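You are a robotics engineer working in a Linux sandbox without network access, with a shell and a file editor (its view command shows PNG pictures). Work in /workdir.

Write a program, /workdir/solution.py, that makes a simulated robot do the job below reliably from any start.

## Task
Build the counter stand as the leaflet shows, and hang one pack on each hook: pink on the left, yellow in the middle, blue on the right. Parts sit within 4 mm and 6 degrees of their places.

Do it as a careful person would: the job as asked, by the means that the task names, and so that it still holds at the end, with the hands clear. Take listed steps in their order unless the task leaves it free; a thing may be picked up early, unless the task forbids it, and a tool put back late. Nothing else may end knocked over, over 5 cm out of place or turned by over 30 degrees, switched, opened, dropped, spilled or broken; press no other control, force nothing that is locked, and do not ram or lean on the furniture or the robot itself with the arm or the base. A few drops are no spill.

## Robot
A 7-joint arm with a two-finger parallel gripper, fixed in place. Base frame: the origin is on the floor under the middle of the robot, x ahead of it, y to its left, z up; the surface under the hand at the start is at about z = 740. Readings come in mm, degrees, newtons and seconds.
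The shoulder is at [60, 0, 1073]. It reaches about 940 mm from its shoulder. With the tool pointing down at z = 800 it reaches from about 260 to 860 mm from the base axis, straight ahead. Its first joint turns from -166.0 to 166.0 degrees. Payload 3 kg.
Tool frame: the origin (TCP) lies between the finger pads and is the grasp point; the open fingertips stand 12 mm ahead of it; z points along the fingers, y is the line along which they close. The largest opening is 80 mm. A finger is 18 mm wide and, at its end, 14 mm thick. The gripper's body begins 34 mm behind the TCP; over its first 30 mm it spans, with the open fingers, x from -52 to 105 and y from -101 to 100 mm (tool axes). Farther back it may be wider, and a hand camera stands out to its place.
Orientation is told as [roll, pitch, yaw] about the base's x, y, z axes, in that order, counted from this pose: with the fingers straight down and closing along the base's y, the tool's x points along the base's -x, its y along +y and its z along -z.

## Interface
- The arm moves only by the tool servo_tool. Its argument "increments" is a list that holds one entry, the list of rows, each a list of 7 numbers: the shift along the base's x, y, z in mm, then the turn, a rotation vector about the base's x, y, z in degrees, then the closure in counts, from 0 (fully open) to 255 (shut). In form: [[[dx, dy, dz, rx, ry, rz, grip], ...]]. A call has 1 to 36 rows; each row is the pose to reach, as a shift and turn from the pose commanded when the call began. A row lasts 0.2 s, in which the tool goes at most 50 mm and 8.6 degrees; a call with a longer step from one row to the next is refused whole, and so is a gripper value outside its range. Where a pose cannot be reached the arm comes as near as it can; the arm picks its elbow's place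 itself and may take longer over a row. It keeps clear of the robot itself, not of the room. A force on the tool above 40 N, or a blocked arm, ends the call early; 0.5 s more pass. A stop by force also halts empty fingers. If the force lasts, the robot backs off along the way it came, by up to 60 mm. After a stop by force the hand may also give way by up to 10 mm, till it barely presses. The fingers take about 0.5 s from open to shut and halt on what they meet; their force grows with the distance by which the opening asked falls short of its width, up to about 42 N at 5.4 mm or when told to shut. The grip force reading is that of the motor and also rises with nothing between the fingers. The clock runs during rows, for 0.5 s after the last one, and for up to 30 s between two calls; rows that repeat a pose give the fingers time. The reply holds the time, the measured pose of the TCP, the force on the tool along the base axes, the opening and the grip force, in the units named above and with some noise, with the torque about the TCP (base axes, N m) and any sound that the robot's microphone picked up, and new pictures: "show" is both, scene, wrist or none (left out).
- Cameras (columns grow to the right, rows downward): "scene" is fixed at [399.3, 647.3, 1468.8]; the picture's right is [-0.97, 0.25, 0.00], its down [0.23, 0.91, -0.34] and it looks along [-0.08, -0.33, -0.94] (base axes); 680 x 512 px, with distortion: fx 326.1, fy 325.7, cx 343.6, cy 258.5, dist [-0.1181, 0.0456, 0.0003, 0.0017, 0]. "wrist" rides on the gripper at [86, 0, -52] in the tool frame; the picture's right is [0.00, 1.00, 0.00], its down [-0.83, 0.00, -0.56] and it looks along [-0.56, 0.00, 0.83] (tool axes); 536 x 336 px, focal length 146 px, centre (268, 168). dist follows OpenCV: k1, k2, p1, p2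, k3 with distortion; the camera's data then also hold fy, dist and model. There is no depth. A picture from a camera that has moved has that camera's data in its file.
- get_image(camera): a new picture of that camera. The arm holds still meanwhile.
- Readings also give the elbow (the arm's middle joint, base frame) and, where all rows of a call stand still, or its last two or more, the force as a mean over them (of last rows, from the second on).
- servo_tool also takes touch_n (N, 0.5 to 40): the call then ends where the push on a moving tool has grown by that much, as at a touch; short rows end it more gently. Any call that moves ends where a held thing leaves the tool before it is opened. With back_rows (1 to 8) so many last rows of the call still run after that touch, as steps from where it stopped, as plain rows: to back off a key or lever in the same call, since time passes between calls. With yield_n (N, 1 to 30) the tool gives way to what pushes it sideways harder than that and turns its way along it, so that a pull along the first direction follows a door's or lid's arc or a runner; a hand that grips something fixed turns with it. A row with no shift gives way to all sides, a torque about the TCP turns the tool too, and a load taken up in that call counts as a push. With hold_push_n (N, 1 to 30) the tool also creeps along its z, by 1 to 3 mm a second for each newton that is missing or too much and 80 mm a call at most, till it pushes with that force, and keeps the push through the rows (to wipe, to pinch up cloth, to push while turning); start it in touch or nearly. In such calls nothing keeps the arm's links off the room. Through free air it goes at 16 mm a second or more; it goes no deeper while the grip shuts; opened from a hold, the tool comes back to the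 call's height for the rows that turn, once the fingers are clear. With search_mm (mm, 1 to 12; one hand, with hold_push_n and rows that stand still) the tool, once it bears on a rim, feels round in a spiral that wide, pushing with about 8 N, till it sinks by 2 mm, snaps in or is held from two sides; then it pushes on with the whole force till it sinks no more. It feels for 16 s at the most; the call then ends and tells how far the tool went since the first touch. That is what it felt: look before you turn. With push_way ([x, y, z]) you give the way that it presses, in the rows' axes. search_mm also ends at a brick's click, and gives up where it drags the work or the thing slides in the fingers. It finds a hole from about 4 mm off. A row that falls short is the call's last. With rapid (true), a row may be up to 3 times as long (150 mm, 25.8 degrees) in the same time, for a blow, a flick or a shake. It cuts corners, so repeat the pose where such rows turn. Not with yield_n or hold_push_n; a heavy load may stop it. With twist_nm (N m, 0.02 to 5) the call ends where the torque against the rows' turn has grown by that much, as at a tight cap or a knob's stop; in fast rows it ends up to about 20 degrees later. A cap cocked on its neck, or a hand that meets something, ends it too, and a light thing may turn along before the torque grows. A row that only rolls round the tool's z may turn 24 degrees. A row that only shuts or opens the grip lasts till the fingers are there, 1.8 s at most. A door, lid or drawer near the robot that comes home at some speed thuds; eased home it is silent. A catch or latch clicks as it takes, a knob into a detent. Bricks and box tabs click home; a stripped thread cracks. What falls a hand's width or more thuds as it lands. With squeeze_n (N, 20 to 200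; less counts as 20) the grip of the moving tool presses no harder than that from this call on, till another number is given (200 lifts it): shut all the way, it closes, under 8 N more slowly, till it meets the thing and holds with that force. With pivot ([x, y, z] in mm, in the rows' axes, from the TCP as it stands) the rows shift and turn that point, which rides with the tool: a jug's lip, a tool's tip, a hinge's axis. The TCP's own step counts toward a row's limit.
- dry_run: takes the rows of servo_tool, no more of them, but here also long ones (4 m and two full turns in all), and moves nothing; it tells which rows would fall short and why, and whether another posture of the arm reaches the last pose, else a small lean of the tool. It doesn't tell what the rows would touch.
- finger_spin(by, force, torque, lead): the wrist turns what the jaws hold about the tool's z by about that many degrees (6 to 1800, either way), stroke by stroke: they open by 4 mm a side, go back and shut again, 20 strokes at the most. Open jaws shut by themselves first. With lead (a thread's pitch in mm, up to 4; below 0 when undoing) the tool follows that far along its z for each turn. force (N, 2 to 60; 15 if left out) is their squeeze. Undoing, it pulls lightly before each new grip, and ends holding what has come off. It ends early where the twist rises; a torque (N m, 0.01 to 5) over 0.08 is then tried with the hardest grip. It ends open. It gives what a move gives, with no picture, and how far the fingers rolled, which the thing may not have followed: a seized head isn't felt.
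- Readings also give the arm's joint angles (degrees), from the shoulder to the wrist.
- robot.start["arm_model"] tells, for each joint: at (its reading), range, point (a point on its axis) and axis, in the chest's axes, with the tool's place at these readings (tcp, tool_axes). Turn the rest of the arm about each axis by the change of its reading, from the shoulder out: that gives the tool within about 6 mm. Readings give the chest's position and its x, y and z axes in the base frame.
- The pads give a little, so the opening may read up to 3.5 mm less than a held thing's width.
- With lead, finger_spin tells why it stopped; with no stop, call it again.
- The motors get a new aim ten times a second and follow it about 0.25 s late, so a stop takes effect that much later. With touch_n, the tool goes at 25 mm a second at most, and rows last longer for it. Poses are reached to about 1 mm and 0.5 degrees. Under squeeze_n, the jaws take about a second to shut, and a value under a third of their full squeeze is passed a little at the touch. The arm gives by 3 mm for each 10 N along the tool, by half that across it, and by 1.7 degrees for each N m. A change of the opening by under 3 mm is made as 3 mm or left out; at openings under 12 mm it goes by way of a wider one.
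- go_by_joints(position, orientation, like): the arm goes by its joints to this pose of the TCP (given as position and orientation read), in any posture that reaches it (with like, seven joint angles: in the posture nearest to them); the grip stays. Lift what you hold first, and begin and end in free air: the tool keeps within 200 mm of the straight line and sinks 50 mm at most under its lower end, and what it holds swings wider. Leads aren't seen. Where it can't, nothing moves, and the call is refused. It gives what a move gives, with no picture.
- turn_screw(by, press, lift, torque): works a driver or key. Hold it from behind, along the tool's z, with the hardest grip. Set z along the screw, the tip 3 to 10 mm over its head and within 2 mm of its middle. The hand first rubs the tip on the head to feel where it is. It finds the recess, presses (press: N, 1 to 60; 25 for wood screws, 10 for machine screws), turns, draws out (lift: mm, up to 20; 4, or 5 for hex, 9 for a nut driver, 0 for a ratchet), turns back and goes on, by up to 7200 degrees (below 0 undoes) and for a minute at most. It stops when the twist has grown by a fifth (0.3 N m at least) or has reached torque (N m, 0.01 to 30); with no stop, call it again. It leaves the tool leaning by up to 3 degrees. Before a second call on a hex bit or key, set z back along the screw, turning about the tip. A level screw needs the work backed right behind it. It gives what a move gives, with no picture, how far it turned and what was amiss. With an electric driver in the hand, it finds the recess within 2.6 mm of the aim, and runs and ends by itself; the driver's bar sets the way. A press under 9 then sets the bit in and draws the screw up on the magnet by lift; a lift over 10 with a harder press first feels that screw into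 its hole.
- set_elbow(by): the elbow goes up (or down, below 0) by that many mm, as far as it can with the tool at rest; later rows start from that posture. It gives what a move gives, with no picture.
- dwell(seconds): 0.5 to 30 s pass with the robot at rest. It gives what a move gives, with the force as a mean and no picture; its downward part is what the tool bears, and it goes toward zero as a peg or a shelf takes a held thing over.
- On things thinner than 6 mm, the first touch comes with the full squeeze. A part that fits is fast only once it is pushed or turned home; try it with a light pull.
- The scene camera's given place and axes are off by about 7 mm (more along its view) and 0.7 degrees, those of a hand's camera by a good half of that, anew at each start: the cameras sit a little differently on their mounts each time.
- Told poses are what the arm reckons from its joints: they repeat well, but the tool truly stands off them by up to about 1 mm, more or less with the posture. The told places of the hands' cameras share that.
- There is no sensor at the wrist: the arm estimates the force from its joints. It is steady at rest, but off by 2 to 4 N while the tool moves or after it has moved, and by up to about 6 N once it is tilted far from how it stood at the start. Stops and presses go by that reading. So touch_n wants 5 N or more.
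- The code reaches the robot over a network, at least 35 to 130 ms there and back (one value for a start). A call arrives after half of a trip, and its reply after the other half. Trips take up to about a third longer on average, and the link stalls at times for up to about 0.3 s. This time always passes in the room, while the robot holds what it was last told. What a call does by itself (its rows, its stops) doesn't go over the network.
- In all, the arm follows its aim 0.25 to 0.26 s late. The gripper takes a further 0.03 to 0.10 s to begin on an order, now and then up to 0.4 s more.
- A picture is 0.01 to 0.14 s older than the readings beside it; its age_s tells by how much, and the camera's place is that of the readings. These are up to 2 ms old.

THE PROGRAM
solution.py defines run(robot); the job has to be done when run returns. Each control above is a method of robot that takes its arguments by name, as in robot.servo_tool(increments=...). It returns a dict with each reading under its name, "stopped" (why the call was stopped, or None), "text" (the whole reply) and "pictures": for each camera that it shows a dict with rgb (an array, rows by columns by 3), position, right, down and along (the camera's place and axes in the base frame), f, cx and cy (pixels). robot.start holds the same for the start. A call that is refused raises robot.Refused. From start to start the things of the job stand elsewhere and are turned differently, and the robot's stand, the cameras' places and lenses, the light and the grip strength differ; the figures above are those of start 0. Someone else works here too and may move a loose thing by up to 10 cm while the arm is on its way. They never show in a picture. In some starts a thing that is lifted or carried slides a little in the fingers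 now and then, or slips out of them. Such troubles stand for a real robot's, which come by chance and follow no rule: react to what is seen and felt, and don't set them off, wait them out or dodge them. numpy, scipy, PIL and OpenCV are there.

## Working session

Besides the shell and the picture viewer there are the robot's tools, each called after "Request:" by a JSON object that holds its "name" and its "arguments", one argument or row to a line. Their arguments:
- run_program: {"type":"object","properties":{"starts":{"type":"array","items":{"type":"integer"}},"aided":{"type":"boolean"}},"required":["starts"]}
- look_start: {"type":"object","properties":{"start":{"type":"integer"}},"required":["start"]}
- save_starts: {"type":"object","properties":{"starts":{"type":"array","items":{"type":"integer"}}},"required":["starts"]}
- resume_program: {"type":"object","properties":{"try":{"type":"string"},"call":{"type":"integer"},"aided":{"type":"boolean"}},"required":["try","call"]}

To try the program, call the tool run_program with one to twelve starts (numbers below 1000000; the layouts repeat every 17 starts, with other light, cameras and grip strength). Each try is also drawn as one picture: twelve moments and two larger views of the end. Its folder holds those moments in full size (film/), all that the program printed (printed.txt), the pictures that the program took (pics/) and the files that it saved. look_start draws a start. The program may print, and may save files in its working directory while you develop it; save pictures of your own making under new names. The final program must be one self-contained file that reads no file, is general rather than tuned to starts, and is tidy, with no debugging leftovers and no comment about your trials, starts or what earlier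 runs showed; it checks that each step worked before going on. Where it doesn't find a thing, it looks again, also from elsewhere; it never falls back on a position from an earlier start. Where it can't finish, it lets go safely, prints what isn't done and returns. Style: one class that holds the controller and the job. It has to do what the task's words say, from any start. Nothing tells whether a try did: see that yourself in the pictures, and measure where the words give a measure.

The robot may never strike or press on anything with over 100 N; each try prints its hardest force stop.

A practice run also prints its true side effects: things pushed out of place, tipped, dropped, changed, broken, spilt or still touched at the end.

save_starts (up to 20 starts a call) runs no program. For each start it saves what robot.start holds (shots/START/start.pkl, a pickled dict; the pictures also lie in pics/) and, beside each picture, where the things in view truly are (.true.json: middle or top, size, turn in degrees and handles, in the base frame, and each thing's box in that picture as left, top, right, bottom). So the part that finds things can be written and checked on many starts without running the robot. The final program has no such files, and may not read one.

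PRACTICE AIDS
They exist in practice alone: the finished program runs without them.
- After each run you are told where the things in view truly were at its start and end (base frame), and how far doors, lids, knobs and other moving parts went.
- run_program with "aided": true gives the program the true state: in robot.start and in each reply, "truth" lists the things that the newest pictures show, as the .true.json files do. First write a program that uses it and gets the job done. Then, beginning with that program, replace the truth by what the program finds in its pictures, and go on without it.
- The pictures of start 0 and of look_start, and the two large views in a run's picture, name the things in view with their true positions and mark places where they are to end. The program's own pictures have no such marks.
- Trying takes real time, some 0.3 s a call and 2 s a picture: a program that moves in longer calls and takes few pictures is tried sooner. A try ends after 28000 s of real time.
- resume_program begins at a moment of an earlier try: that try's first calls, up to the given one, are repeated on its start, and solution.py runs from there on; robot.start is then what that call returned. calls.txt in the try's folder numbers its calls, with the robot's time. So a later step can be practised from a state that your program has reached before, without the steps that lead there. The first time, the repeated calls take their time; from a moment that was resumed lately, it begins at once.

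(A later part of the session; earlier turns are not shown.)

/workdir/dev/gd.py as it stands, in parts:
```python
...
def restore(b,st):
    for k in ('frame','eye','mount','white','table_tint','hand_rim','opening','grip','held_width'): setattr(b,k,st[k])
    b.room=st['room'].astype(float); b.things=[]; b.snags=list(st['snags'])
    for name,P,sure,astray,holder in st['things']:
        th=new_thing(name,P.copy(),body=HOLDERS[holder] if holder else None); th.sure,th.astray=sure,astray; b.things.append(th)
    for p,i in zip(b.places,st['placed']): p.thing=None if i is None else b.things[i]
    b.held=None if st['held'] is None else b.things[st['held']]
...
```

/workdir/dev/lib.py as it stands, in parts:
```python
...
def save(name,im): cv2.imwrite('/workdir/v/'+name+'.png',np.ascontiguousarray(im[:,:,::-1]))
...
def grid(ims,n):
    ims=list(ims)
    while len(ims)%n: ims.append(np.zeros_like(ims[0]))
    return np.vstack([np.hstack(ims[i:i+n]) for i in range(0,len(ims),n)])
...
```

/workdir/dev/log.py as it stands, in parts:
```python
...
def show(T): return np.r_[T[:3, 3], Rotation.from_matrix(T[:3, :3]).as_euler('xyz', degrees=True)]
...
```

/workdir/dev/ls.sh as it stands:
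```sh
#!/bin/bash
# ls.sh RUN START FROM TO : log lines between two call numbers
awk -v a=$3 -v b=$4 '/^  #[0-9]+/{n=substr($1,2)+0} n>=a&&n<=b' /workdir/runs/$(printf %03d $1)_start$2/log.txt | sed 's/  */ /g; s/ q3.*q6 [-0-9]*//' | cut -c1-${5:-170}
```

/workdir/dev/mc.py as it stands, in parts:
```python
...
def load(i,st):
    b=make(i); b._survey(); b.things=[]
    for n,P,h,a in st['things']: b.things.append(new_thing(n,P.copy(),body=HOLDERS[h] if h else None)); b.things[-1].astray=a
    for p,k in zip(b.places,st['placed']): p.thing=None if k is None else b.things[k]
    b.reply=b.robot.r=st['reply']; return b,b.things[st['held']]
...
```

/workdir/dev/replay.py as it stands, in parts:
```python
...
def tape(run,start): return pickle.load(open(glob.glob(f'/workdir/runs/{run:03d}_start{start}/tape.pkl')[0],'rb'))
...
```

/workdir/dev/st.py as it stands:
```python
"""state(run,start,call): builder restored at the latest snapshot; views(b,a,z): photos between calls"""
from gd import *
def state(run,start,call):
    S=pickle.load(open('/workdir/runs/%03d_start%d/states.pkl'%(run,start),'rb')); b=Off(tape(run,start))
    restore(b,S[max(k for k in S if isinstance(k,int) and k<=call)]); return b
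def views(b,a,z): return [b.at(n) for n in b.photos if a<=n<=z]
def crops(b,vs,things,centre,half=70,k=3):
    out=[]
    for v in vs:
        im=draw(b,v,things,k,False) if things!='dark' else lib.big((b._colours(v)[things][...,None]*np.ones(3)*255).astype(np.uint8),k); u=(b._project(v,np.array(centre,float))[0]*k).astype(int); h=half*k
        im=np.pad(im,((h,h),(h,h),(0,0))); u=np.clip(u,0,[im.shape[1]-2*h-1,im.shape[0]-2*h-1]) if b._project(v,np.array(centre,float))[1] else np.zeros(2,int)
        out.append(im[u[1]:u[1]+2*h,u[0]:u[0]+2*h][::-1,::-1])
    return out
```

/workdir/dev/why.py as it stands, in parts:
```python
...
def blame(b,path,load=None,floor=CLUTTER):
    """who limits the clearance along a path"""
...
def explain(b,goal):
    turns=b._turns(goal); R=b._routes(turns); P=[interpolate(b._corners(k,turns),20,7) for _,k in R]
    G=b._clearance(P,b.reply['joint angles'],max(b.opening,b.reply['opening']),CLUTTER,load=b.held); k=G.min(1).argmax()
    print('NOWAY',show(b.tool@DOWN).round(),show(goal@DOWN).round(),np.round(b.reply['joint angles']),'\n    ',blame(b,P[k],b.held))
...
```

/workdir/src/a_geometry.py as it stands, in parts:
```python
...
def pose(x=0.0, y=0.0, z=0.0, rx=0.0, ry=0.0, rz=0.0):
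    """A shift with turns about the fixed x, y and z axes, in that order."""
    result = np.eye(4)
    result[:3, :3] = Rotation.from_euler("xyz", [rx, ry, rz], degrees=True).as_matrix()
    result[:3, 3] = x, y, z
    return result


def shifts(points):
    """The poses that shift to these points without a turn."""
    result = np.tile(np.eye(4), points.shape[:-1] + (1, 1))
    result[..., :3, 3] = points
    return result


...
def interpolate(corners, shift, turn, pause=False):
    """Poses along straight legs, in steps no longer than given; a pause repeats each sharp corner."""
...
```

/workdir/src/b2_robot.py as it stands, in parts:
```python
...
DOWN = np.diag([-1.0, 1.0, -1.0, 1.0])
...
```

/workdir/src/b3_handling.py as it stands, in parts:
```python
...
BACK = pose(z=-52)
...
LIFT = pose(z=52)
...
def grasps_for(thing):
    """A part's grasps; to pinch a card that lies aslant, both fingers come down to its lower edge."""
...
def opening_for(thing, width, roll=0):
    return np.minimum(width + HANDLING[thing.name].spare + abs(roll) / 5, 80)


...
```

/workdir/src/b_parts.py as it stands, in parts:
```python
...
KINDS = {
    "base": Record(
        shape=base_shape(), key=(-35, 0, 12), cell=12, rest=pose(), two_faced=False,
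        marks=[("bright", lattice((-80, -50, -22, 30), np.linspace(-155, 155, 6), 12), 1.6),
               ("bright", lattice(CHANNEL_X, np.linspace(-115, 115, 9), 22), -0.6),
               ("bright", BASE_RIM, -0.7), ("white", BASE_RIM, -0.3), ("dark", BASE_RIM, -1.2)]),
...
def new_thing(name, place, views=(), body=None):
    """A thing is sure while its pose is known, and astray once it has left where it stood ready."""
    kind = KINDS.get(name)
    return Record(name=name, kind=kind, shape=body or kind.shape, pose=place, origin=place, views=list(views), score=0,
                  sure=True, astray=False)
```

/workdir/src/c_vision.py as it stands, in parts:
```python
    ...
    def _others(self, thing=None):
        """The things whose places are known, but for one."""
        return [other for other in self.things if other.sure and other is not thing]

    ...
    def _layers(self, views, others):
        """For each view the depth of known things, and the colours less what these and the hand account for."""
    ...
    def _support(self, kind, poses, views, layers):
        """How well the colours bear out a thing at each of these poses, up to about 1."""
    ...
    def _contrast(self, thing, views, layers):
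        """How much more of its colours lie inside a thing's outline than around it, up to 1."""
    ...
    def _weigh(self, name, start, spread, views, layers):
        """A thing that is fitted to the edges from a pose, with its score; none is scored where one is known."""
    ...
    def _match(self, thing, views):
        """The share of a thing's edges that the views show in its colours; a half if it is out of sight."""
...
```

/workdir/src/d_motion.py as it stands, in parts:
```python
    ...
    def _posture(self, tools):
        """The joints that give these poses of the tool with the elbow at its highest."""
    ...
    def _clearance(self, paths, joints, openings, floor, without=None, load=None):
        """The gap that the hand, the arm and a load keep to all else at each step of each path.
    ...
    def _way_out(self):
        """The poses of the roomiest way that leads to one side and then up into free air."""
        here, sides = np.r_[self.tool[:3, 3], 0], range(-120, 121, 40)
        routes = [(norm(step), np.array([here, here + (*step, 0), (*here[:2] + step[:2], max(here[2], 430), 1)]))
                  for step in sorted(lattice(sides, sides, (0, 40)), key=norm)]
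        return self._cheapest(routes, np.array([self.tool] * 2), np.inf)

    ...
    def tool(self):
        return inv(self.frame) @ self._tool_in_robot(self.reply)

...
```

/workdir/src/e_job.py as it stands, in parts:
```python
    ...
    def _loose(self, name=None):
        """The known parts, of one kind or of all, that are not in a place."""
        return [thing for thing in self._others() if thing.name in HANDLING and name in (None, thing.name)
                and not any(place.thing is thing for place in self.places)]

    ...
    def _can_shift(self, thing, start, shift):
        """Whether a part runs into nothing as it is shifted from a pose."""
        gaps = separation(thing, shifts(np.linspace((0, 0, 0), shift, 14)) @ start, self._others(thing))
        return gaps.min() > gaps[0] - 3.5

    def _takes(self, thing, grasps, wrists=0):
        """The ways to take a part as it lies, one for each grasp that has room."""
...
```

```bash
cd /workdir/dev; cat mc.py; cat mce.py; cat why.py; cat gd.py | head -60; cat resume.py x1.py
```

```text
"""mc.py make N SEED: drops along the nominal carries -> /tmp/drops_SEED.pkl"""
from fake import *
import phys, warnings; warnings.simplefilter('ignore')
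def clutter():
    B=[(-234,84,222,400,0,8),(-207,-116,-440,-200,0,8),(-30,10,-448,-200,0,8),(38,88,-360,-222,0,8)]
    B+=[(x-9,x+9,y+s*g-2,y+s*g+2,8,20) for x in(-172,24) for y,g in((240,6.5),(287,6.5),(335,4),(385,4)) for s in(1,-1)]
    return [new_thing('clutter',np.eye(4),body=block(*b)) for b in B]
CL=clutter()
def snap(b): return dict(things=[(t.name,t.pose.copy(),next((n for n in HOLDERS if HOLDERS[n] is t.shape),None),t.astray) for t in b.things],placed=[next((k for k,t in enumerate(b.things) if t is p.thing),None) for p in b.places],held=next(k for k,t in enumerate(b.things) if t is b.held),reply=b.reply)
def load(i,st):
    b=make(i); b._survey(); b.things=[]
    for n,P,h,a in st['things']: b.things.append(new_thing(n,P.copy(),body=HOLDERS[h] if h else None)); b.things[-1].astray=a
    for p,k in zip(b.places,st['placed']): p.thing=None if k is None else b.things[k]
    b.reply=b.robot.r=st['reply']; return b,b.things[st['held']]
def carries(i):
    b=make(i); out=[]; servo=b._servo
    def spy(poses,**o):
        held=b.held; T0=b.tool; servo(poses,**o)
        if held and len(poses)>3 and (not out or out[-1][0] is not held or 'touch_n' not in o):
            if not out or out[-1][0] is not held: out.append((held,[]))
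            st=snap(b); prev=T0
            for T in poses: out[-1][1].append((st,T@b.grip,(T-prev)[:3,3]*(1 if 'touch_n' in o else 5),2 if 'touch_n' in o else 1)); prev=T
    b._servo=spy; b.build(); return [c for _,c in out]
if __name__=='__main__':
    rng=np.random.default_rng(int(sys.argv[2])); out=[]
    for i in rng.choice([0,1,3,4,7,10,5,2,12,15],int(sys.argv[1]),replace=False):
        for c in carries(int(i)):
            for _ in range(2):
                w=np.array([x[3] for x in c],float); st,P,v,_=c[rng.choice(len(c),p=w/w.sum())]
                b,t=load(int(i),st); t.pose=P; t0=time.time()
                E=phys.drop(t,[x for x in b.things if x is not t]+CL,v+rng.normal(0,25,3),rng.normal(0,1.5,3)*(1 if t.shape.size.max()<100 else 0.3))
                out.append((int(i),st,P,E)); print(i,t.name,show(P)[:3].round(),show(E).round(),'%.1fs'%(time.time()-t0),flush=True)
        pickle.dump(out,open('/tmp/drops_%s.pkl'%sys.argv[2],'wb'))
"""mce.py SEED FROM TO [kinds]: the planner on simulated drops"""
from mc import *
def hits(b,tool,opening,things):
    S=hand_solids(opening); pts=np.vstack([transform(tool,np.vstack([s,(s[:,None]+s[None]).reshape(-1,3)/2])) for s in S[:7]])
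    return any(((np.abs(transform(inv(o.pose),pts)[:,None]-o.shape.centres)-o.shape.halves).max(2)<-1).any() for o in things)
class M(B):
    def settle(s,t): t.pose=phys.drop(t,[x for x in s.things if x is not t]+CL)
    def _locate(s,t):
        n=len(s._look_at(middle_of(t)[:3,3],150+t.shape.size.max()/6,4)); t.sure=t.astray=True
        if n<2: s.log.append('BLIND')
    def _set_down(s,stop):
        t=s.held; super()._set_down(stop)
        if stop[2,3]<200: s.settle(t)
    def _take(s,o):
        tool=o.thing.pose@pose(rz=o.flip)@o.grasp.pose@pose(rx=o.roll)
        if o.thing.astray and hits(s,tool,opening_for(o.thing,o.grasp.width,o.roll),CL):
            s.snags.append((tool,o.grasp.width)); s._doubt(o.thing); raise RuntimeError('met')
        super()._take(o)
    def _drag(s,o):
        t=o.thing; s.robot.width=0; s.log.append('DRAG%s'%o.shift[:2].round().astype(int).tolist()); P=t.pose; s._feel=lambda g,stride=5:s._run([g],stride) and stride!=1; super()._drag(o); del s._feel; t.pose=P
        for k in range(10):
            g=separation(t,np.array([t.pose,pose(*o.shift/10,)@t.pose,pose(*o.shift/10+(0,0,2))@t.pose]),[x for x in s.things if x is not t]+CL)
            if g[1:].max()<g[0]-1: s.log.append('stuck%d'%k); break
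            t.pose=pose(*o.shift/10)@t.pose; s.settle(t)
    def _choose(s,place):
        m=super()._choose(place)
        if not m.thing.astray and getattr(m,'stop',0) is None:
            m.thing.pose=s._goal(place); place.thing=m.thing; s.reply=s.robot._set(s._posture(HOME[None])[0],HOME); raise Skip()
        return m
    def _measure_posts(s,p): pass
class Skip(Exception): pass
def case(d):
    i,st,P,E=d; b,t=load(i,st); b.__class__=M; t.pose=E; b.robot.width=0.; b.opening=0.; b.reply['opening']=0.; t.sure=False; return b,t
def play(b,t):
    for _ in range(45):
        try: b._attempt(b._advance)
        except Skip: continue
        if not any(x.astray for x in b._loose()) and all(x.sure for x in b.things): return True
        if b.inspected or ' '.join(b.log).count('can be taken')>=2 or len(b.log)>40: return False
if __name__=='__main__':
    D=pickle.load(open('/tmp/drops_%s.pkl'%sys.argv[1],'rb')); only=[a for a in sys.argv[4:] if not a.isdigit()]; ids=[int(a) for a in sys.argv[4:] if a.isdigit()]
    for k in ids or range(int(sys.argv[2]),min(int(sys.argv[3]),len(D))):
        b,t=case(D[k]); t0=time.time(); m=middle_of(t)[:3,3]; up=int(np.abs(t.pose[2,:3]).argmax()); n=sum(p.thing is not None for p in b.places)
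        if only and t.name not in only or t.name=='upright' and m[2]>150: continue
        desc='%d %s#%d L%d %s %s%s%.0f'%(k,t.name,n,D[k][0],m.round().astype(int).tolist(),'-+'[int(t.pose[2,up]>0)],'xyz'[up],np.degrees(np.arccos(min(abs(t.pose[2,up]),1))))
        if m[2]<-20: print('OFF',desc); continue
        ok=play(b,t)
        print('OK ' if ok else 'BAD',(desc+' '+' '.join(b.log)).replace('[there is no free way]','[NFW]').replace(', ',',').replace(' can be taken','')[:170],'%.0fs'%(time.time()-t0),flush=True)
from mce import *
def blame(b,path,load=None,floor=CLUTTER):
    """who limits the clearance along a path"""
    op=max(b.opening,b.reply['opening']); g=b._clearance([path],b.reply['joint angles'],op,floor,load=load)[0]; k=g.argmin(); things=b.things; out=[]
    q,_,e=b._follow(path[None],np.array([b.reply['joint angles']]))
    for t in things:
        b.things=[t]; x=b._clearance([path],b.reply['joint angles'],op,floor,load=load)[0]
        if x[k]<g[k]+0.5 and e[0,k]>g[k]+0.5: out.append(t.name)
    b.things=things
    return 'start %.0f end %.0f min %.0f at %s ease %.0f q %s %s'%(g[0],g[-1],g[k],show(path[k]@DOWN).round(),e[0,k],q[0,k].round(),out[:3])
def explain(b,goal):
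    turns=b._turns(goal); R=b._routes(turns); P=[interpolate(b._corners(k,turns),20,7) for _,k in R]
    G=b._clearance(P,b.reply['joint angles'],max(b.opening,b.reply['opening']),CLUTTER,load=b.held); k=G.min(1).argmax()
    print('NOWAY',show(b.tool@DOWN).round(),show(goal@DOWN).round(),np.round(b.reply['joint angles']),'\n    ',blame(b,P[k],b.held))
class X(M):
    def _easy_move(s,t,goal):
        tk=s._takes(t,grasps_for(t)); d=s._direct_move(t,goal); so=s._stopover_move(t,goal)
        m=super()._easy_move(t,goal)
        print('  ',t.name,show(middle_of(t)).round(),'lift',s._can_shift(t,t.pose,LIFT[:3,3]),'takes',len(tk),'%.0f'%min([99]+[x.cost for x in tk]),'direct',d and '%.0f/%.0f'%(d.strain,d.cost),'stop',so and '%.0f/%.0f'%(so.strain,so.cost),'->',m and m.shift is not None and (m.shift.round(),round(m.strain),round(m.cost)),flush=True)
        return m
if __name__=='__main__':
    D=pickle.load(open('/tmp/drops_%s.pkl'%sys.argv[1],'rb'))
    for k in map(int,sys.argv[2:]):
        b,t=case(D[k]); b.__class__=X; print(k,show(inv(b.frame)@shifts(b.arm.points[1]))[:3]); print(play(b,t),*b.log)
"""data set of first gauges: (builder, view, thing, nominal grip, true slide)"""
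from off import *
def nums(s): return [float(x) for x in re.findall(r'-?\d+\.?\d*',s)]
def restore(b,st):
    for k in ('frame','eye','mount','white','table_tint','hand_rim','opening','grip','held_width'): setattr(b,k,st[k])
    b.room=st['room'].astype(float); b.things=[]; b.snags=list(st['snags'])
    for name,P,sure,astray,holder in st['things']:
        th=new_thing(name,P.copy(),body=HOLDERS[holder] if holder else None); th.sure,th.astray=sure,astray; b.things.append(th)
    for p,i in zip(b.places,st['placed']): p.thing=None if i is None else b.things[i]
    b.held=None if st['held'] is None else b.things[st['held']]
def samples(run,start):
    d='/workdir/runs/%03d_start%d/'%(run,start); t=tape(run,start); S=pickle.load(open(d+'states.pkl','rb')); L=open(d+'log.txt').read().split('\n')
    n=0; cur=None
    for i,l in enumerate(L):
        m=re.match(r'  #(\d+)',l)
        if m: n=int(m.group(1))
        if l.startswith('TAKE'): cur=dict(name=l.split()[1],fit=None,close=None,key=max(k for k in S if isinstance(k,int) and k<=n+1) if n>30 else min(k for k in S if isinstance(k,int)),astray='astray' in l)
        elif cur and l.startswith('    fit') and cur['fit'] is None: cur['fit']=pose(*nums(l[l.index('['):l.index(']')]))
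        elif cur and m and cur['close'] is None and t[n][0]=='servo_tool' and t[n][1]['increments'][0][-1][6]==255: cur['close']=n
        elif cur and l.startswith('MISHAP'): cur=None
        elif cur and l.startswith('    gauge'):
            b=Off(t); restore(b,S[cur['key']]); b.reply=t[cur['close']][2]; T=b.tool
            G=inv(T)@cur['fit']; yaxis=G[:3,:3].T[:,1]; k=np.abs(yaxis).argmax(); a=G[:3,k]*np.sign(yaxis[k])
            G=from_twist(np.r_[0,0,0,np.degrees(np.cross(a,(0,1,0)))])@G
            th=min((x for x in b.things if x.name==cur['name']),key=lambda x:norm(middle_of(x)[:3,3]-(cur['fit']@shifts(x.shape.middle))[:3,3]))
            c0=np.zeros(3) if k==0 or cur['name']!='x' else 0
            G[1,3]-=transform(G,np.array([[0,0,th.shape.middle[2]]]))[0,1]
            slide=None; tr0=t[cur['close']][2].get('truth')
            if tr0 and cur['name'] not in('strip','header'):
                c=(b.frame@cur['fit']@shifts(th.shape.middle))[:3,3]; p0=min((x['centre'] for x in tr0),key=lambda p:norm(p-c)); R0=b._tool_in_robot(b.reply)
            v=b.at(n); b.held=th; b.grip=G; th.pose=b.tool@G
            if tr0 and cur['name'] not in('strip','header'):
                e=transform(b._tool_in_robot(b.reply)@inv(R0),np.array([p0]))[0]; p1=min((x['centre'] for x in t[n][2]['truth']),key=lambda p:norm(p-e)); slide=e[2]-p1[2]
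            if not cur['astray']: yield b,v,th,slide,n
            cur=None
if __name__=='__main__':
    out=[]
    for a in sys.argv[1:]:
        run,start=map(int,a.split(':'))
        for b,v,th,slide,n in samples(run,start):
            out.append(dict(id='%d:%d#%d'%(run,start,n),name=th.name,slide=slide,view=v,tool=b.tool,grip=b.grip,white=b.white,table_tint=b.table_tint))
    pickle.dump(out,open('/tmp/gd.pkl','wb')); print(len(out)); print([(o['id'],o['name'],round(o['slide'],1)) for o in out if o['slide'] is not None and abs(o['slide'])>1.8])
# ---- development: goes on from the state of an earlier try
def resumed(robot, run, call):
    T = pickle.load(open(f'/workdir/runs/{run}/tape.pkl', 'rb')); S = pickle.load(open(f'/workdir/runs/{run}/states.pkl', 'rb'))
    st = S[max(k for k in S if isinstance(k, int) and k <= call + 1)]
    tape = Tape(robot); tape.states = {}; tape.events = []; now = robot.start; tape.start = T[0][2]; tape.tape = [T[0]]
    b = Builder(tape); tape.b = b
    b.reply = now if 'position' in now else next(r for n, k, r in T[call::-1] if 'position' in r)
    for k in ('frame', 'eye', 'mount', 'white', 'table_tint', 'hand_rim', 'opening', 'grip', 'held_width'): setattr(b, k, st[k])
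    b.room = st['room'].astype(float); b.snags = list(st['snags'])
    for name, P, sure, astray, holder in st['things']:
        th = new_thing(name, P.copy(), body=HOLDERS[holder] if holder else None); th.sure, th.astray = sure, astray; b.things.append(th)
    for p, i in zip(b.places, st['placed']): p.thing = None if i is None else b.things[i]
    return tape, b
def run(robot):
    tape, b = resumed(robot, RUN, CALL); t = time.time()
    try: play(b)
    except Exception:
        note(traceback.format_exc()); print(traceback.format_exc()[-300:])
    note('real %.0f cpu %.0f' % (time.time() - t, time.process_time())); print(LOG[-1], 'calls', len(tape.tape), *tape.events[:8])
    open('log.txt', 'w').write('\n'.join(LOG) + '\n'); pickle.dump(tape.tape, open('tape.pkl', 'wb')); pickle.dump(tape.states, open('states.pkl', 'wb'))
RUN, CALL = '016_start0', 145
def play(b):
    def strip(): return next(t for t in b.things if t.name == 'strip')
    def drag(shift, yaw, pitch, push):
        t = strip(); b.opening = 0.0
        c = middle_of(t)[:3, 3] + (0, 0, 1.5)
        tool = pose(*c) @ pose(rz=yaw) @ pose(ry=pitch) @ DOWN @ pose(x=9 * np.sign(pitch), z=-12)
        b._bring(tool @ BACK); b._feel(pose(z=8) @ tool); b._feel(pose(z=-8) @ tool, 1)
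        end = pose(*shift) @ b.tool
        note('DRAG', b._run([end], 4, hold_push_n=push, push_way=[0, 0, -1]))
        b._run([pose(z=40) @ b.tool], 8); b._doubt(t); b._take_stock()
    drag((-45, 0, 0), 0, 0, 6)
    drag((0, -40, 0), 0, 25, 6)
    drag((0, 40, 0), 90, -45, 8)
    drag((90, 0, 0), 0, 0, 6)
```

```bash
cd /workdir/dev; cat off.py py; ./py <<'E'
from st import *
import warnings; warnings.simplefilter('ignore')
b=state(19,13,266); vs=views(b,274,280)
lost=next(x for x in b.things if not x.sure)
layers=b._layers(vs,b._others()); kind=KINDS['bar']
for P in (pose(-175,12.7,21.2,180,0,0),pose(-175,12.7,-0.8),lost.pose):
    t=b._weigh('bar',P,np.array([5,5,5,2.5,14,2.5])/6,vs,layers)
    print(show(t.pose),t.score,b._support(kind,t.pose[None],vs,layers),b._match(t,vs),b._contrast(t,vs,layers))
t=new_thing('bar',pose(-175,12.7,-0.8))
lib.save('a',lib.grid([lib.big(v.rgb[::-1,::-1],1.5) for v in vs],2))
E
```

```text
"""offline survey from a tape's photos"""
from replay import *
import re
class Off(StandBuilder):
    def __init__(s,t):
        s.t=t; super().__init__(Replay(t)); s.photos=[n for n,c in enumerate(t) if c[0]=='get_image' and 'wrist' in c[2]['pictures']]
    def at(s,n):
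        s.reply=next(s.t[k][2] for k in range(n,-1,-1) if 'position' in s.t[k][2]); return s._view(unpack(s.t[n][2]))
    def _photo(s,camera='wrist'): return s._view(s.robot.start,camera)
    def _look_from(s,goals):
        out=[]
        for g in goals:
            for n in s.photos[:12]:
                s.reply=next(s.t[k][2] for k in range(n,-1,-1) if 'position' in s.t[k][2])
                if norm(s.tool[:3,3]-g[:3,3])<30: out.append(s.at(n)); break
        s.seen=getattr(s,'seen',[])+out
        return out
def surveyed(run,start,fresh=False):
    import os
    b=Off(tape(run,start)); f=f'/tmp/sv_{run}_{start}.pkl'
    if os.path.exists(f) and not fresh:
        b.__dict__.update(pickle.load(open(f,'rb')))
        for th in b.things:
            if th.name in KINDS: th.kind=KINDS[th.name]; th.shape=th.kind.shape
    else:
        b._survey(); pickle.dump({k:v for k,v in b.__dict__.items() if k in('frame','eye','mount','white','table_tint','hand_rim','room','things','seen')},open(f,'wb'))
    return b
if __name__=='__main__':
    ims=[]
    for a in sys.argv[1:]:
        run,start=map(int,a.split(':')); t=time.time(); b=surveyed(run,start,True)
        print(start,show(b.frame)[2:],'base %.2f %.2f'%(b.things[0].score,b._match(b.things[0],b.seen[:4])),' '.join('%s%.2f/%.2f%s'%(t.name[:2],t.score,b._match(t,b.seen[:4]),'' if t.sure else '?') for t in b.things[1:] if t.name!='holder'),'%.0fs'%(time.time()-t))
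#!/bin/bash
# runs a script from stdin with the dev modules importable
cd /workdir/dev; OMP_NUM_THREADS=1 exec python3 - "$@"
[-175.    12.7   21.2  179.9    0.2    0.3] 0.7208009120649642 [0.8] 0.7945778573921098 0.6649767831681734
[-175.1   12.7   -1.    -0.1    0.3    0.3] 0.7561442243279699 [0.8] 0.889284924222358 0.6678093820426524
[-176.6   12.5   -2.5   -0.6  -12.2   -0.5] 0.34333843972106887 [0.3] 0.3953169141033468 0.33712019691384887
```

View /workdir/v/a.png

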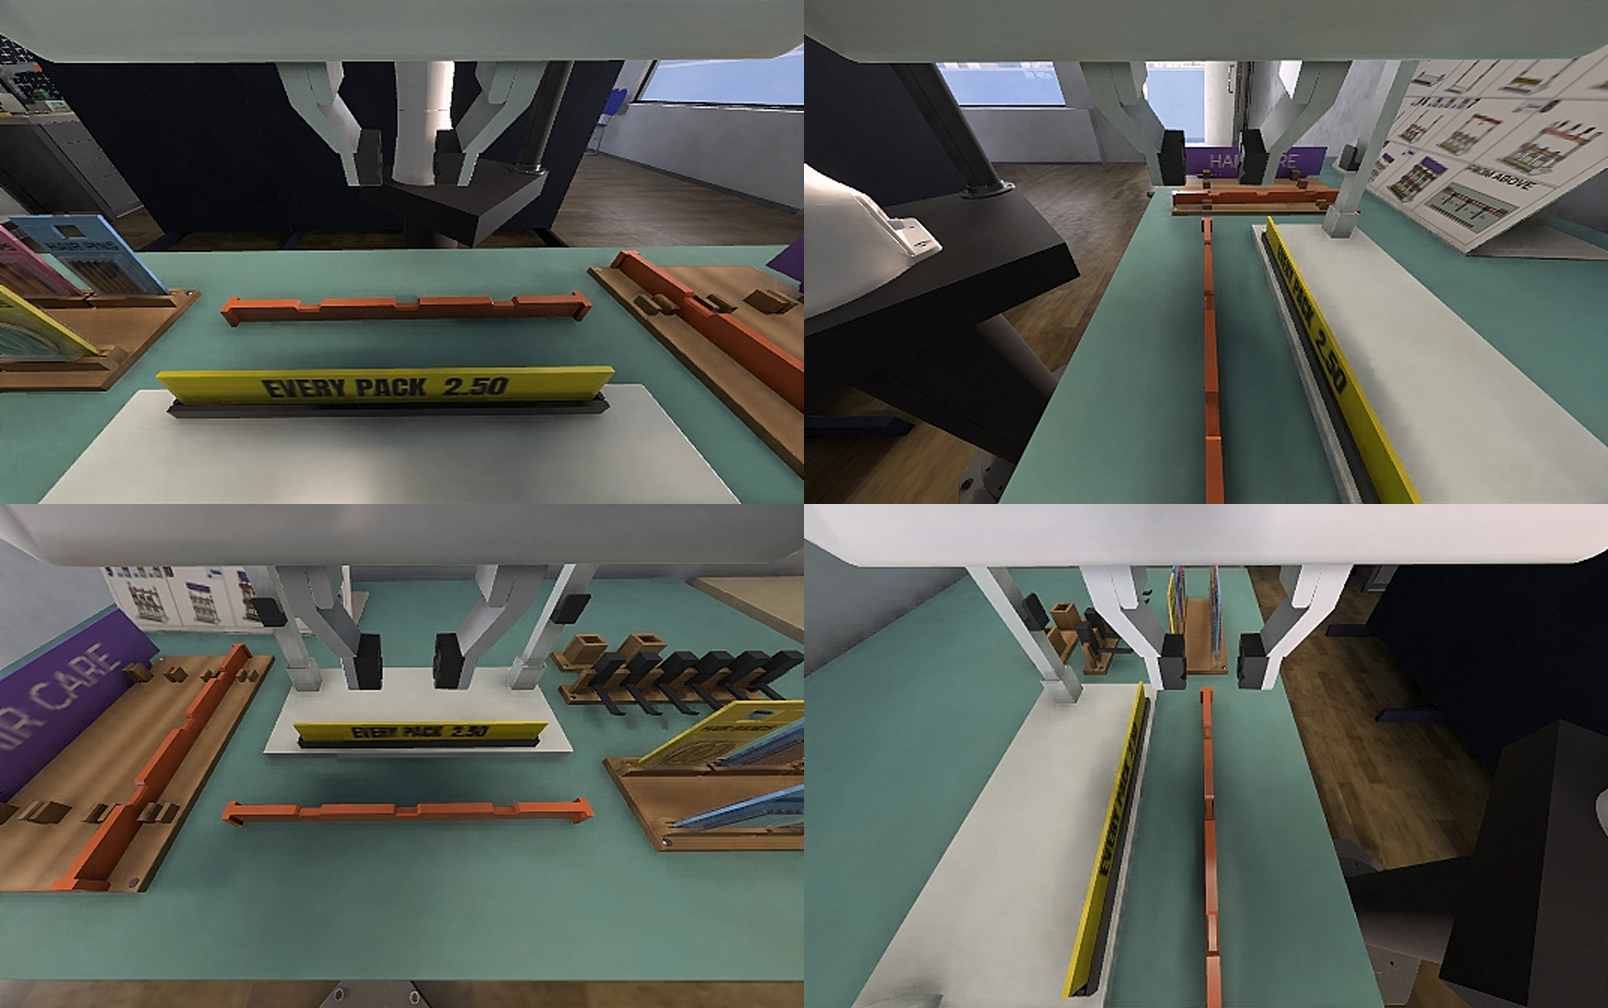

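```bash
cd /workdir/dev; cat fake.py; ./ls.sh 19 15 300 304 200; ./py <<'E'
from st import *
import why, warnings; warnings.simplefilter('ignore')
S=pickle.load(open('/workdir/runs/019_start15/states.pkl','rb'))
ks=[k for k in S if isinstance(k,str)]; print(ks[:8])
for k in ks[:2]:
    b=Off(tape(19,15)); restore(b,S[k]); n=int(k[5:])-1
    b.reply=next(b.t[j][2] for j in range(n,-1,-1) if 'position' in b.t[j][2])
    print((inv(b.frame)@shifts(b.arm.points[1]))[:3,3])
    why.explain(b,S[k]['goal'])
    w=b._way_out(); print([show(x@DOWN).round() for x in w]); print(why.blame(b,interpolate([b.tool,*w],20,7)))
E
```

```text
"""kinematic stand-in for the robot, vision stubbed"""
import sys,time,pickle,os; sys.path.insert(0,'/workdir/dev')
from lib import survey,SURV
from mk import source
exec(source())
np.set_printoptions(precision=1,suppress=True,linewidth=170)
def show(T): return np.r_[T[:3,3],Rotation.from_matrix(T[:3,:3]).as_euler('xyz',degrees=True)]
class Fake:
    Refused=KeyError
    def __init__(s,i):
        s.d=survey(i); s.start=s.d['L'][0]; s.r=dict(s.start); s.rows=0; s.calls=0; s.pics=0; s.elb=0; s.maxq3=0
    def _set(s,q,T):
        b=s.b; P=b._chain(q[None])[1][0,3]; R=b.frame@T@DOWN
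        s.r=dict(s.r); s.r.update({'joint angles':q.tolist(),'position':R[:3,3].tolist(),'orientation':Rotation.from_matrix(R[:3,:3]).as_euler('xyz',degrees=True).tolist(),'elbow':transform(b.frame,P[None])[0].tolist(),'stopped':None})
        return s.r
    def servo_tool(s,increments,**k):
        b=s.b; rows=np.array(increments[0]); s.rows+=len(rows)+2.5; s.calls+=1
        st=np.diff(np.vstack([np.zeros(7),rows]),axis=0); assert len(rows)<=36 and norm(st[:,:3],axis=1).max()<50,st
        T=inv(b.frame)@moved(b._tool_in_robot(s.r),rows[:,:6]); path=interpolate([b.tool,*T],15,4)
        q,_,f=b._follow(path[None],np.array([s.r['joint angles']]))
        if f.min()<-3: b.log.append('FAULT%s'%q[0,f[0].argmin()].round())
        o=80*(1-rows[-1,6]/255)
        s.maxq3=max(s.maxq3,abs(q[0,:,2]).max())
        if b.held: o=b.held_width
        elif o==0: o=s.width
        s.r['opening']=o
        return s._set(q[0,-1],T[-1])
    def set_elbow(s,by):
        s.elb+=1; s.calls+=1; s.rows+=7; return s._set(s.b._posture(s.b.tool[None])[0],s.b.tool)
def truth(i):
    th=[]
    def add(n,p):
        th.append(new_thing(n,p))
        if n in HOLDERS: th.append(new_thing('holder',p,body=HOLDERS[n]))
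    add('base',np.eye(4))
    for y in (-250,-330): add('upright',pose(65,y,8))
    for k in range(6): add('hook',pose(-10.5,-225-40*k,39.5,ry=-2))
    for x,cs in ((-189,('blue','pink','yellow')),(-131,('yellow','blue','pink'))):
        for k,c in enumerate(cs): add(c,pose(x,-240-80*k,8))
    for n,p in pickle.load(open('/workdir/dev/loose.pkl','rb'))[i]: add(n,p)
    return th
class B(StandBuilder):
    verbose=False
    def _survey(s):
        d=s.robot.d; s.frame=pose(*d['O'],rz=d['yaw']); s.things=truth(s.i); s.log=[]; s._view(s.robot.start)
        bare=np.zeros(s.room.shape,np.uint8); bare[2:-8,6:-6]=1
        for P in [transform(t.pose,t.shape.corners) for t in s.things]+[box(-234,86,225,405,0,8),box(-200,-120,-440,-200,0,8),box(-30,90,-450,-200,0,8)]:
            cv2.fillConvexPoly(bare,cv2.convexHull(((P[:,:2]-TABLE[:,0])//10)[:,::-1].astype(np.int32)),0)
        s.room=10*cv2.distanceTransform(bare,cv2.DIST_L2,3)
        s._look_from(OVERVIEW[1:2])
    def _photo(s): s.robot.pics+=1
    def _measure(s,*a,**k): return True
    def _match(s,*a): return 1
    def _gauge(s,v): pass
    def _locate(s,t):
        n=len(s._look_at(middle_of(t)[:3,3],150+t.shape.size.max()/6,4)); t.sure=t.astray=True; s.log.append('L%d'%n)
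    def _set_down(s,stop):
        t=s.held; s.log.append('->%s'%show(stop)[[0,1,2]].round().astype(int).tolist()); super()._set_down(stop); t.pose=stop
    def _attempt(s,step):
        ok=super()._attempt(step)
        if not ok: s.log.append('[%s]'%s.mishap)
        return ok
    def _take(s,o):
        name=o.thing.name; s.robot.width=o.grasp.width
        T=o.thing.pose@pose(rz=o.flip)@o.grasp.pose
        s.log.append('%s:%.0f'%(name[:2],o.cost)+('(t%.0f%s%s)'%(np.degrees(np.arccos(-T[2,2].clip(-1,1))),'r%d'%o.roll if o.roll else '','s' if o.grasp.sink else '') if o.thing.astray or o.roll or o.grasp.cost>6 else ''))
        super()._take(o)
    def _plan(s,goal):
        c=super()._plan(goal)
        if c is None: s.log.append('NOWAY%s%s'%(show(s.tool@DOWN).round(),show(goal@DOWN).round()) if s.verbose else 'NOWAY'); return c
        g=s._clearance([interpolate([s.tool,*c],8,3)],s.reply['joint angles'],max(s.opening,s.reply['opening']),CLUTTER,load=s.held)[0]
        if g.min()<min(g[0],g[-1],8)-1.5: s.log.append('!%.0f'%g.min())
        return c
def make(i):
    r=Fake(i); b=B(r); r.b=b; b.i=i; return b
if __name__=='__main__':
    for i in [int(a) for a in sys.argv[1:]] or SURV:
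        b=make(i); r=b.robot; b.verbose=len(sys.argv)==2; t=time.time(); b.build()
        print(i,' '.join(b.log),'| rows %.0fs calls %d pics %d elbow %d q3 %.0f cpu %.0f'%(r.rows*.2,r.calls,r.pics,r.elb,r.maxq3,time.time()-t))
 #300 750s feel [ 70.4 -84.5 83.7 -0.1 -14.7 -179.7] F [0.0, -1.3, -0.5] op 0.0
LOCATE hook from call 301
NOWAY [ 70.4 -84.5 83.7 -0.1 -14.7 -179.7] [ 42.6 -182.8 219.6 0. -20. 90. ]
NOWAY [ 70.4 -84.5 83.7 -0.1 -14.7 -179.7] [-150. 0. 400. 0. 0. 0.]
 #301 757s feel [ 1.7 -12.3 119.7 0.1 -14.3 -179.8] F [3.0, 3.4, 1.2] op 0.0 stopped in row 3: the force on the tool changed by as much as was asked; the commanded pose now lies on the row's line, as 
MISHAP the arm was stopped on its way
LOCATE hook from call 302
 #302 765s move [ 40.9 -183.8 218.5 -0.2 -20.8 89.9] F [-0.6, -1.3, 0.5] op 0.0
 #303 photo
 #304 772s move [ 74.9 -27.6 232.7 0.1 20.1 59.8] F [0.7, -0.7, -0.1] op 0.0
['noway265', 'noway301', 'noway418', 'noway472', 'noway881', 'noway997', 'noway1051', 'noway1287']
[-648.1  106.7  332.1]
NOWAY [  32.  -90.  162.   -0.  -20. -180.] [-150.    0.  400.    0.    0.    0.] [  27.   55.    6.   56.   -9.   88. -192.] 
     start 14 end 20 min 4 at [  11.  -90.  266.   -0.  -20. -180.] ease 16 q [  26.   45.    6.   59.   -9.   96. -193.] ['upright']
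[array([  -8.,  -10.,  202.,   -0.,  -20., -180.]), array([  -8.,  -10.,  430.,   -0.,  -20., -180.])]
start 14 end 4 min -10 at [   8.  -42.  186.   -0.  -20. -180.] ease 21 q [  28.   44.    7.   72.   -8.   84. -188.] ['upright']
[-648.1  106.7  332.1]
NOWAY [  70.  -85.   84.   -0.  -15. -180.] [-150.    0.  400.    0.    0.    0.] [  25.   68.   13.   45.  -16.   82. -190.] 
     start 6 end 20 min -8 at [  12.  -85.  254.   -0.  -15. -180.] ease 19 q [  19.   40.   16.   70.  -13.   86. -190.] ['upright']
[array([ -10.,   -5.,  124.,   -0.,  -15., -180.]), array([ -10.,   -5.,  430.,   -0.,  -15., -180.])]
start 6 end 16 min -11 at [ -10.   -5.  124.   -0.  -15. -180.] ease 21 q [  22.   41.   17.   89.  -14.   67. -181.] ['bar']
```

```bash
cd /workdir/dev; cat > wh2.py <<'E'
from st import *
import warnings; warnings.simplefilter('ignore')
def who(b,t,tool,op):
    out=[]; things=b.things
    path=(tool@interpolate([np.eye(4),BACK],26,7))[None]
    for x in [None]+things:
        if x is t: continue
        b.things=[x] if x else []; g=b._clearance(path,b._posture(path[:,0]),op,0).min()
        if g<5: out.append('%s%.0f'%(x.name[:3] if x else 'arm',g))
        if x is None and g<5: break
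    b.things=things; return out
def takes(run,start,call,n=8):
    b=state(run,start,call); b.reply=next(b.t[j][2] for j in range(call,-1,-1) if 'position' in b.t[j][2])
    t=next(x for x in b._loose() if x.astray); print(t.name,show(t.pose),'lift',b._can_shift(t,t.pose,LIFT[:3,3]))
    G=grasps_for(t); T=t.pose@G.pose
    for m in sorted(b._takes(t,G),key=lambda m:m.cost)[:n]: print('  take',show(t.pose@pose(rz=m.flip)@m.grasp.pose@DOWN).round(),m.grasp.width,'%.0f'%m.cost)
    return b,t,G,T
E
./py <<'E'
from wh2 import *
for a in ((19,15,330),(19,15,232),(19,16,520)):
    b,t,G,T=takes(*a)
    ok=np.flatnonzero(T[:,2,2]<-0.3)
    R=[(k,who(b,t,T[k],opening_for(t,G.width[k]))) for k in ok]
    R.sort(key=lambda r:-min([5]+[float(re.findall(r'-?\d+',x)[0]) for x in r[1]]))
    for k,w in R[:6]: print('     ',show(T[k]@DOWN).round(),G.width[k].round(),w)
E
```

```text
hook [ -0.2 -83.3  32.1 179.9 -43.5 179.7] lift True
      [-12. -83.  32.   0. -25.  -0.] 17.0 ['arm5']
      [-15. -83.  35.   0. -25.  -0.] 17.0 ['arm5']
      [-12. -83.  32.  -0.  25. 180.] 17.0 ['arm2']
      [-15. -83.  35.  -0.  25. 180.] 17.0 ['arm2']
      [ 45. -84.  25.  -0.   2. 180.] 8.0 ['bas-0', 'bar-2', 'upr1']
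      [-16. -83.  33.  -0.  69. 179.] 17.0 ['arm-7']
hook [ -28.7  -91.5   34.1  179.2  -30.5 -175.4] lift True
      [ -42.  -92.   31.   -1.   59. -177.] 17.0 ['arm1']
      [ -38.  -92.   29.   -1.   59. -177.] 17.0 ['arm-1']
      [  4. -89.  34.   1. -37.   4.] 8.0 ['arm-4']
      [-43. -93.  33.   1. -37.   4.] 17.0 ['arm-5']
      [  17.  -88.   37.   -1.   14. -176.] 8.0 ['arm-6']
      [-40. -92.  31.   1. -37.   4.] 17.0 ['arm-7']
hook [ -16.3 -114.6   33.5  179.8  -29.2 -154. ] lift True
      [ -18. -115.   30.   -0.  -29. -154.] 17.0 ['arm2']
      [ -16. -115.   33.   -0.  -29. -154.] 17.0 ['arm2']
      [  25.  -95.   34.   -0.  -29. -154.] 8.0 ['arm2']
      [ -28. -120.   30.   -0.   61. -154.] 17.0 ['arm-1']
      [ -25. -119.   28.   -0.   61. -154.] 17.0 ['arm-3']
      [  25.  -94.   36.   -0.   -7. -154.] 8.0 ['arm-5']
```

```bash
cd /workdir/dev; sed -i 's/        if x is None and g<5: break/        if x is None: base=g\n        elif g>=base-0.01 and g<5: out.pop()/' wh2.py; ./py <<'E'
from wh2 import *
for a in ((19,15,330),(19,15,232),(19,16,520)):
    b,t,G,T=takes(*a)
    ok=np.flatnonzero(T[:,2,2]<0.1)
    R=[(k,who(b,t,T[k],opening_for(t,G.width[k]))) for k in ok]
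    R.sort(key=lambda r:-min([5]+[float(re.findall(r'-?\d+',x)[0]) for x in r[1]]))
    for k,w in R[:5]: print('     ',show(T[k]@DOWN).round(),G.width[k].round(),w)
E
```

```text
hook [ -0.2 -83.3  32.1 179.9 -43.5 179.7] lift True
      [ 45. -84.  25.  -0.   2. 180.] 8.0 ['bas-0', 'bar-2', 'upr1']
      [-11. -83.  29.  -0.  47. 180.] 17.0 ['bas2', 'bar-8', 'str-8']
      [-14. -83.  32.  -0.  47. 180.] 17.0 ['bas5', 'bar-7', 'str-8']
      [ 35. -84.  23.  -0.   2. 180.] 8.0 ['bas-2', 'bar-12', 'upr-9']
      [-12. -83.  32.   0. -25.  -0.] 17.0 ['arm5', 'bas-0', 'bar-13', 'upr-11', 'str-6']
hook [ -28.7  -91.5   34.1  179.2  -30.5 -175.4] lift True
      [-43. -93.  33.   1. -37.   4.] 17.0 ['arm-5']
      [-40. -92.  31.   1. -37.   4.] 17.0 ['arm-7']
      [-43. -93.  34.   1. -14.   4.] 17.0 ['bar-9', 'upr3']
      [-40. -92.  32.   1. -14.   4.] 17.0 ['bar-12', 'upr0']
      [ -38.  -92.   29.   -1.   59. -177.] 17.0 ['arm-1', 'bas-11', 'blu-2', 'str-12']
hook [ -16.3 -114.6   33.5  179.8  -29.2 -154. ] lift True
      [  25.  -95.   34.   -0.  -29. -154.] 8.0 ['arm2', 'bar-6']
      [ -30. -121.   32.    0.  -39.   26.] 17.0 ['arm-9', 'bas-10', 'hoo-9']
      [ -30. -121.   32.   -0.   39. -154.] 17.0 ['bas-10', 'hoo-9', 'hoo-5', 'upr-5', 'str-5', 'bar-12']
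      [ -26. -119.   30.    0.  -39.   26.] 17.0 ['arm-11', 'bas-13']
      [ -26. -119.   30.   -0.   39. -154.] 17.0 ['bas-13', 'hoo-10', 'hoo-6', 'hol4', 'upr-8', 'str-7', 'bar-13']
```

```bash
ls -lat /tmp/*.txt /tmp/*.log /tmp/drops* 2>/dev/null | head -20; cat /workdir/dev/phys.py | head -70
```

```text
-rw-r--r-- 1 agent agent     8139 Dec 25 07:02 /tmp/e2.txt
-rw-r--r-- 1 agent agent     8527 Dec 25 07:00 /tmp/e1.txt
-rw-r--r-- 1 agent agent 10564581 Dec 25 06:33 /tmp/drops_3.pkl
-rw-r--r-- 1 agent agent    15443 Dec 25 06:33 /tmp/mc3.txt
-rw-r--r-- 1 agent agent     1046 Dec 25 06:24 /tmp/f2.txt
-rw-r--r-- 1 agent agent      815 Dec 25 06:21 /tmp/f1.txt
-rw-r--r-- 1 agent agent     5406 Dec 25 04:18 /tmp/w2.txt
-rw-r--r-- 1 agent agent     2654 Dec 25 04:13 /tmp/w1.txt
-rw-r--r-- 1 agent agent     4753 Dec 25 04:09 /tmp/n2.txt
-rw-r--r-- 1 agent agent     3782 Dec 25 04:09 /tmp/n1.txt
-rw-r--r-- 1 agent agent     3654 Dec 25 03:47 /tmp/base2.txt
-rw-r--r-- 1 agent agent 10577001 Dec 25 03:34 /tmp/drops_2.pkl
-rw-r--r-- 1 agent agent    15302 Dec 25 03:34 /tmp/mk2.txt
-rw-r--r-- 1 agent agent  1759505 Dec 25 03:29 /tmp/drops_1.pkl
-rw-r--r-- 1 agent agent     1926 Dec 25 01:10 /tmp/a.txt
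-rw-r--r-- 1 agent agent     2352 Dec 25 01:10 /tmp/b.txt
-rw-r--r-- 1 agent agent     1790 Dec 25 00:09 /tmp/s1.txt
-rw-r--r-- 1 agent agent     2039 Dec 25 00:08 /tmp/s2.txt
"""a crude rigid-body drop onto boxes"""
import numpy as np
from scipy.spatial.transform import Rotation
def boxes_of(things):
    C=[];H=[];R=[];P=[]
    for t in things:
        for c,h in zip(t.shape.centres,t.shape.halves):
            C.append(t.pose[:3,:3]@c+t.pose[:3,3]);H.append(h);R.append(t.pose[:3,:3])
        P.append(np.vstack([t.shape.points,t.shape.corners])@t.pose[:3,:3].T+t.pose[:3,3])
    return np.array(C),np.array(H),np.array(R),np.vstack(P)
def pen(pts,C,H,R):
    L=np.einsum('pbi,bij->pbj',pts[:,None]-C,R); D=H-np.abs(L); d=D.min(2); i,j=np.nonzero(d>0)
    if not len(i): return i,np.zeros((0,3)),np.zeros(0)
    k=D[i,j].argmin(1); return i,R[j,:,k]*np.sign(L[i,j,k])[:,None],d[i,j]
def cross(a,b): return np.stack([a[...,1]*b[...,2]-a[...,2]*b[...,1],a[...,2]*b[...,0]-a[...,0]*b[...,2],a[...,0]*b[...,1]-a[...,1]*b[...,0]],-1)
def drop(thing,statics,v=(0,0,0),w=(0,0,0),T=1.2,bounce=0.25):
    s=thing.shape; vol=s.halves.prod(1)*np.array([0.15 if c=='clear' else 1 for c,_ in s.solids]); vol=vol/vol.sum(); com=vol@s.centres
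    I=sum(m*(np.diag((h**2).sum()-h**2)/3+((c-com)@(c-com))*np.eye(3)-np.outer(c-com,c-com)) for m,c,h in zip(vol,s.centres,s.halves)); I=I+np.eye(3)*20; Ii=np.linalg.inv(I)
    pts=np.unique(np.vstack([s.points[::2],s.corners]).round(1),axis=0)-com; rad=np.linalg.norm(pts,axis=1).max()
    C,H,R,P=boxes_of(statics); C=np.vstack([C,[20,40,-50]]); H=np.vstack([H,[310,650,50]]); R=np.concatenate([R,np.eye(3)[None]])
    Q=thing.pose[:3,:3].copy(); p=thing.pose[:3,3]+Q@com; v=np.array(v,float); w=np.array(w,float); t=0; still=0; Eb=np.tile(np.eye(3),(len(s.centres),1,1))
    while t<T and p[2]>-80:
        W=pts@Q.T+p; sp=np.linalg.norm(v)+np.linalg.norm(w)*rad; dt=min(0.002,0.8/(sp+1e-9)); m=sp*dt*10+1.5
        L=np.einsum('pbi,bij->pbj',W[:,None]-C,R); near=(np.abs(L)-H).max(2)<m; nb=near.any(0); npt=near.any(1)
        Ls=(P-p)@Q+com; Ps=P[np.abs(Ls-s.middle).__lt__(s.size/2+m).all(1)]
        if len(Ps): Ps=Ps[((np.abs(((Ps-p)@Q+com)[:,None]-s.centres)-s.halves).max(2)<m).any(1)]
        a,c,h,r=pts[npt],C[nb],H[nb],R[nb]
        for _ in range(10):
            v[2]-=9810*dt
            if len(a) or len(Ps):
                A=a@Q.T; i,n,d=pen(A+p,c,h,r); X=A[i]
                if len(Ps):
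                    i,n2,d2=pen((Ps-p)@Q+com,s.centres,s.halves,Eb); X=np.vstack([X,Ps[i]-p]); n=np.vstack([n,-n2@Q.T]); d=np.r_[d,d2]
                if len(d):
                    if len(d)>24: k=np.random.permutation(len(d))[:24]; X,n,d=X[k],n[k],d[k]
                    Iw=Q@Ii@Q.T; t1=cross(n,np.array([.36,.48,.8])); t1/=np.linalg.norm(t1,axis=1)[:,None]; D=np.stack([n,t1,cross(n,t1)],1)
                    J=np.concatenate([D,cross(X[:,None],D)],2).reshape(-1,6); MJ=np.c_[J[:,:3],J[:,3:]@Iw]; G=J@MJ.T; u=J@np.r_[v,w]
                    goal=np.zeros((len(d),3)); goal[:,0]=np.maximum(np.where(u[::3]<-250,-bounce*u[::3],0),np.minimum((d-0.15)*0.2/dt,60)); rhs=goal.ravel()-u
                    st=1/np.abs(G).sum(1); lam=np.zeros(len(u)); y=lam
                    for it in range(30):
                        z=(y+st*(rhs-G@y)).reshape(-1,3); z[:,0]=np.maximum(z[:,0],0); z[:,1:]=np.clip(z[:,1:],-0.5*z[:,:1],0.5*z[:,:1]); z=z.ravel()
                        y=z+it/(it+3)*(z-lam); lam=z
                    dv=lam@MJ; v+=dv[:3]; w+=dv[3:]
            p=p+v*dt; Q=Rotation.from_rotvec(w*dt).as_matrix()@Q; t+=dt
        still=still+1 if np.linalg.norm(v)+np.linalg.norm(w)*rad<14 else 0
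        if still>3: break
    out=np.eye(4); out[:3,:3]=Q; out[:3,3]=p-Q@com; return out
```

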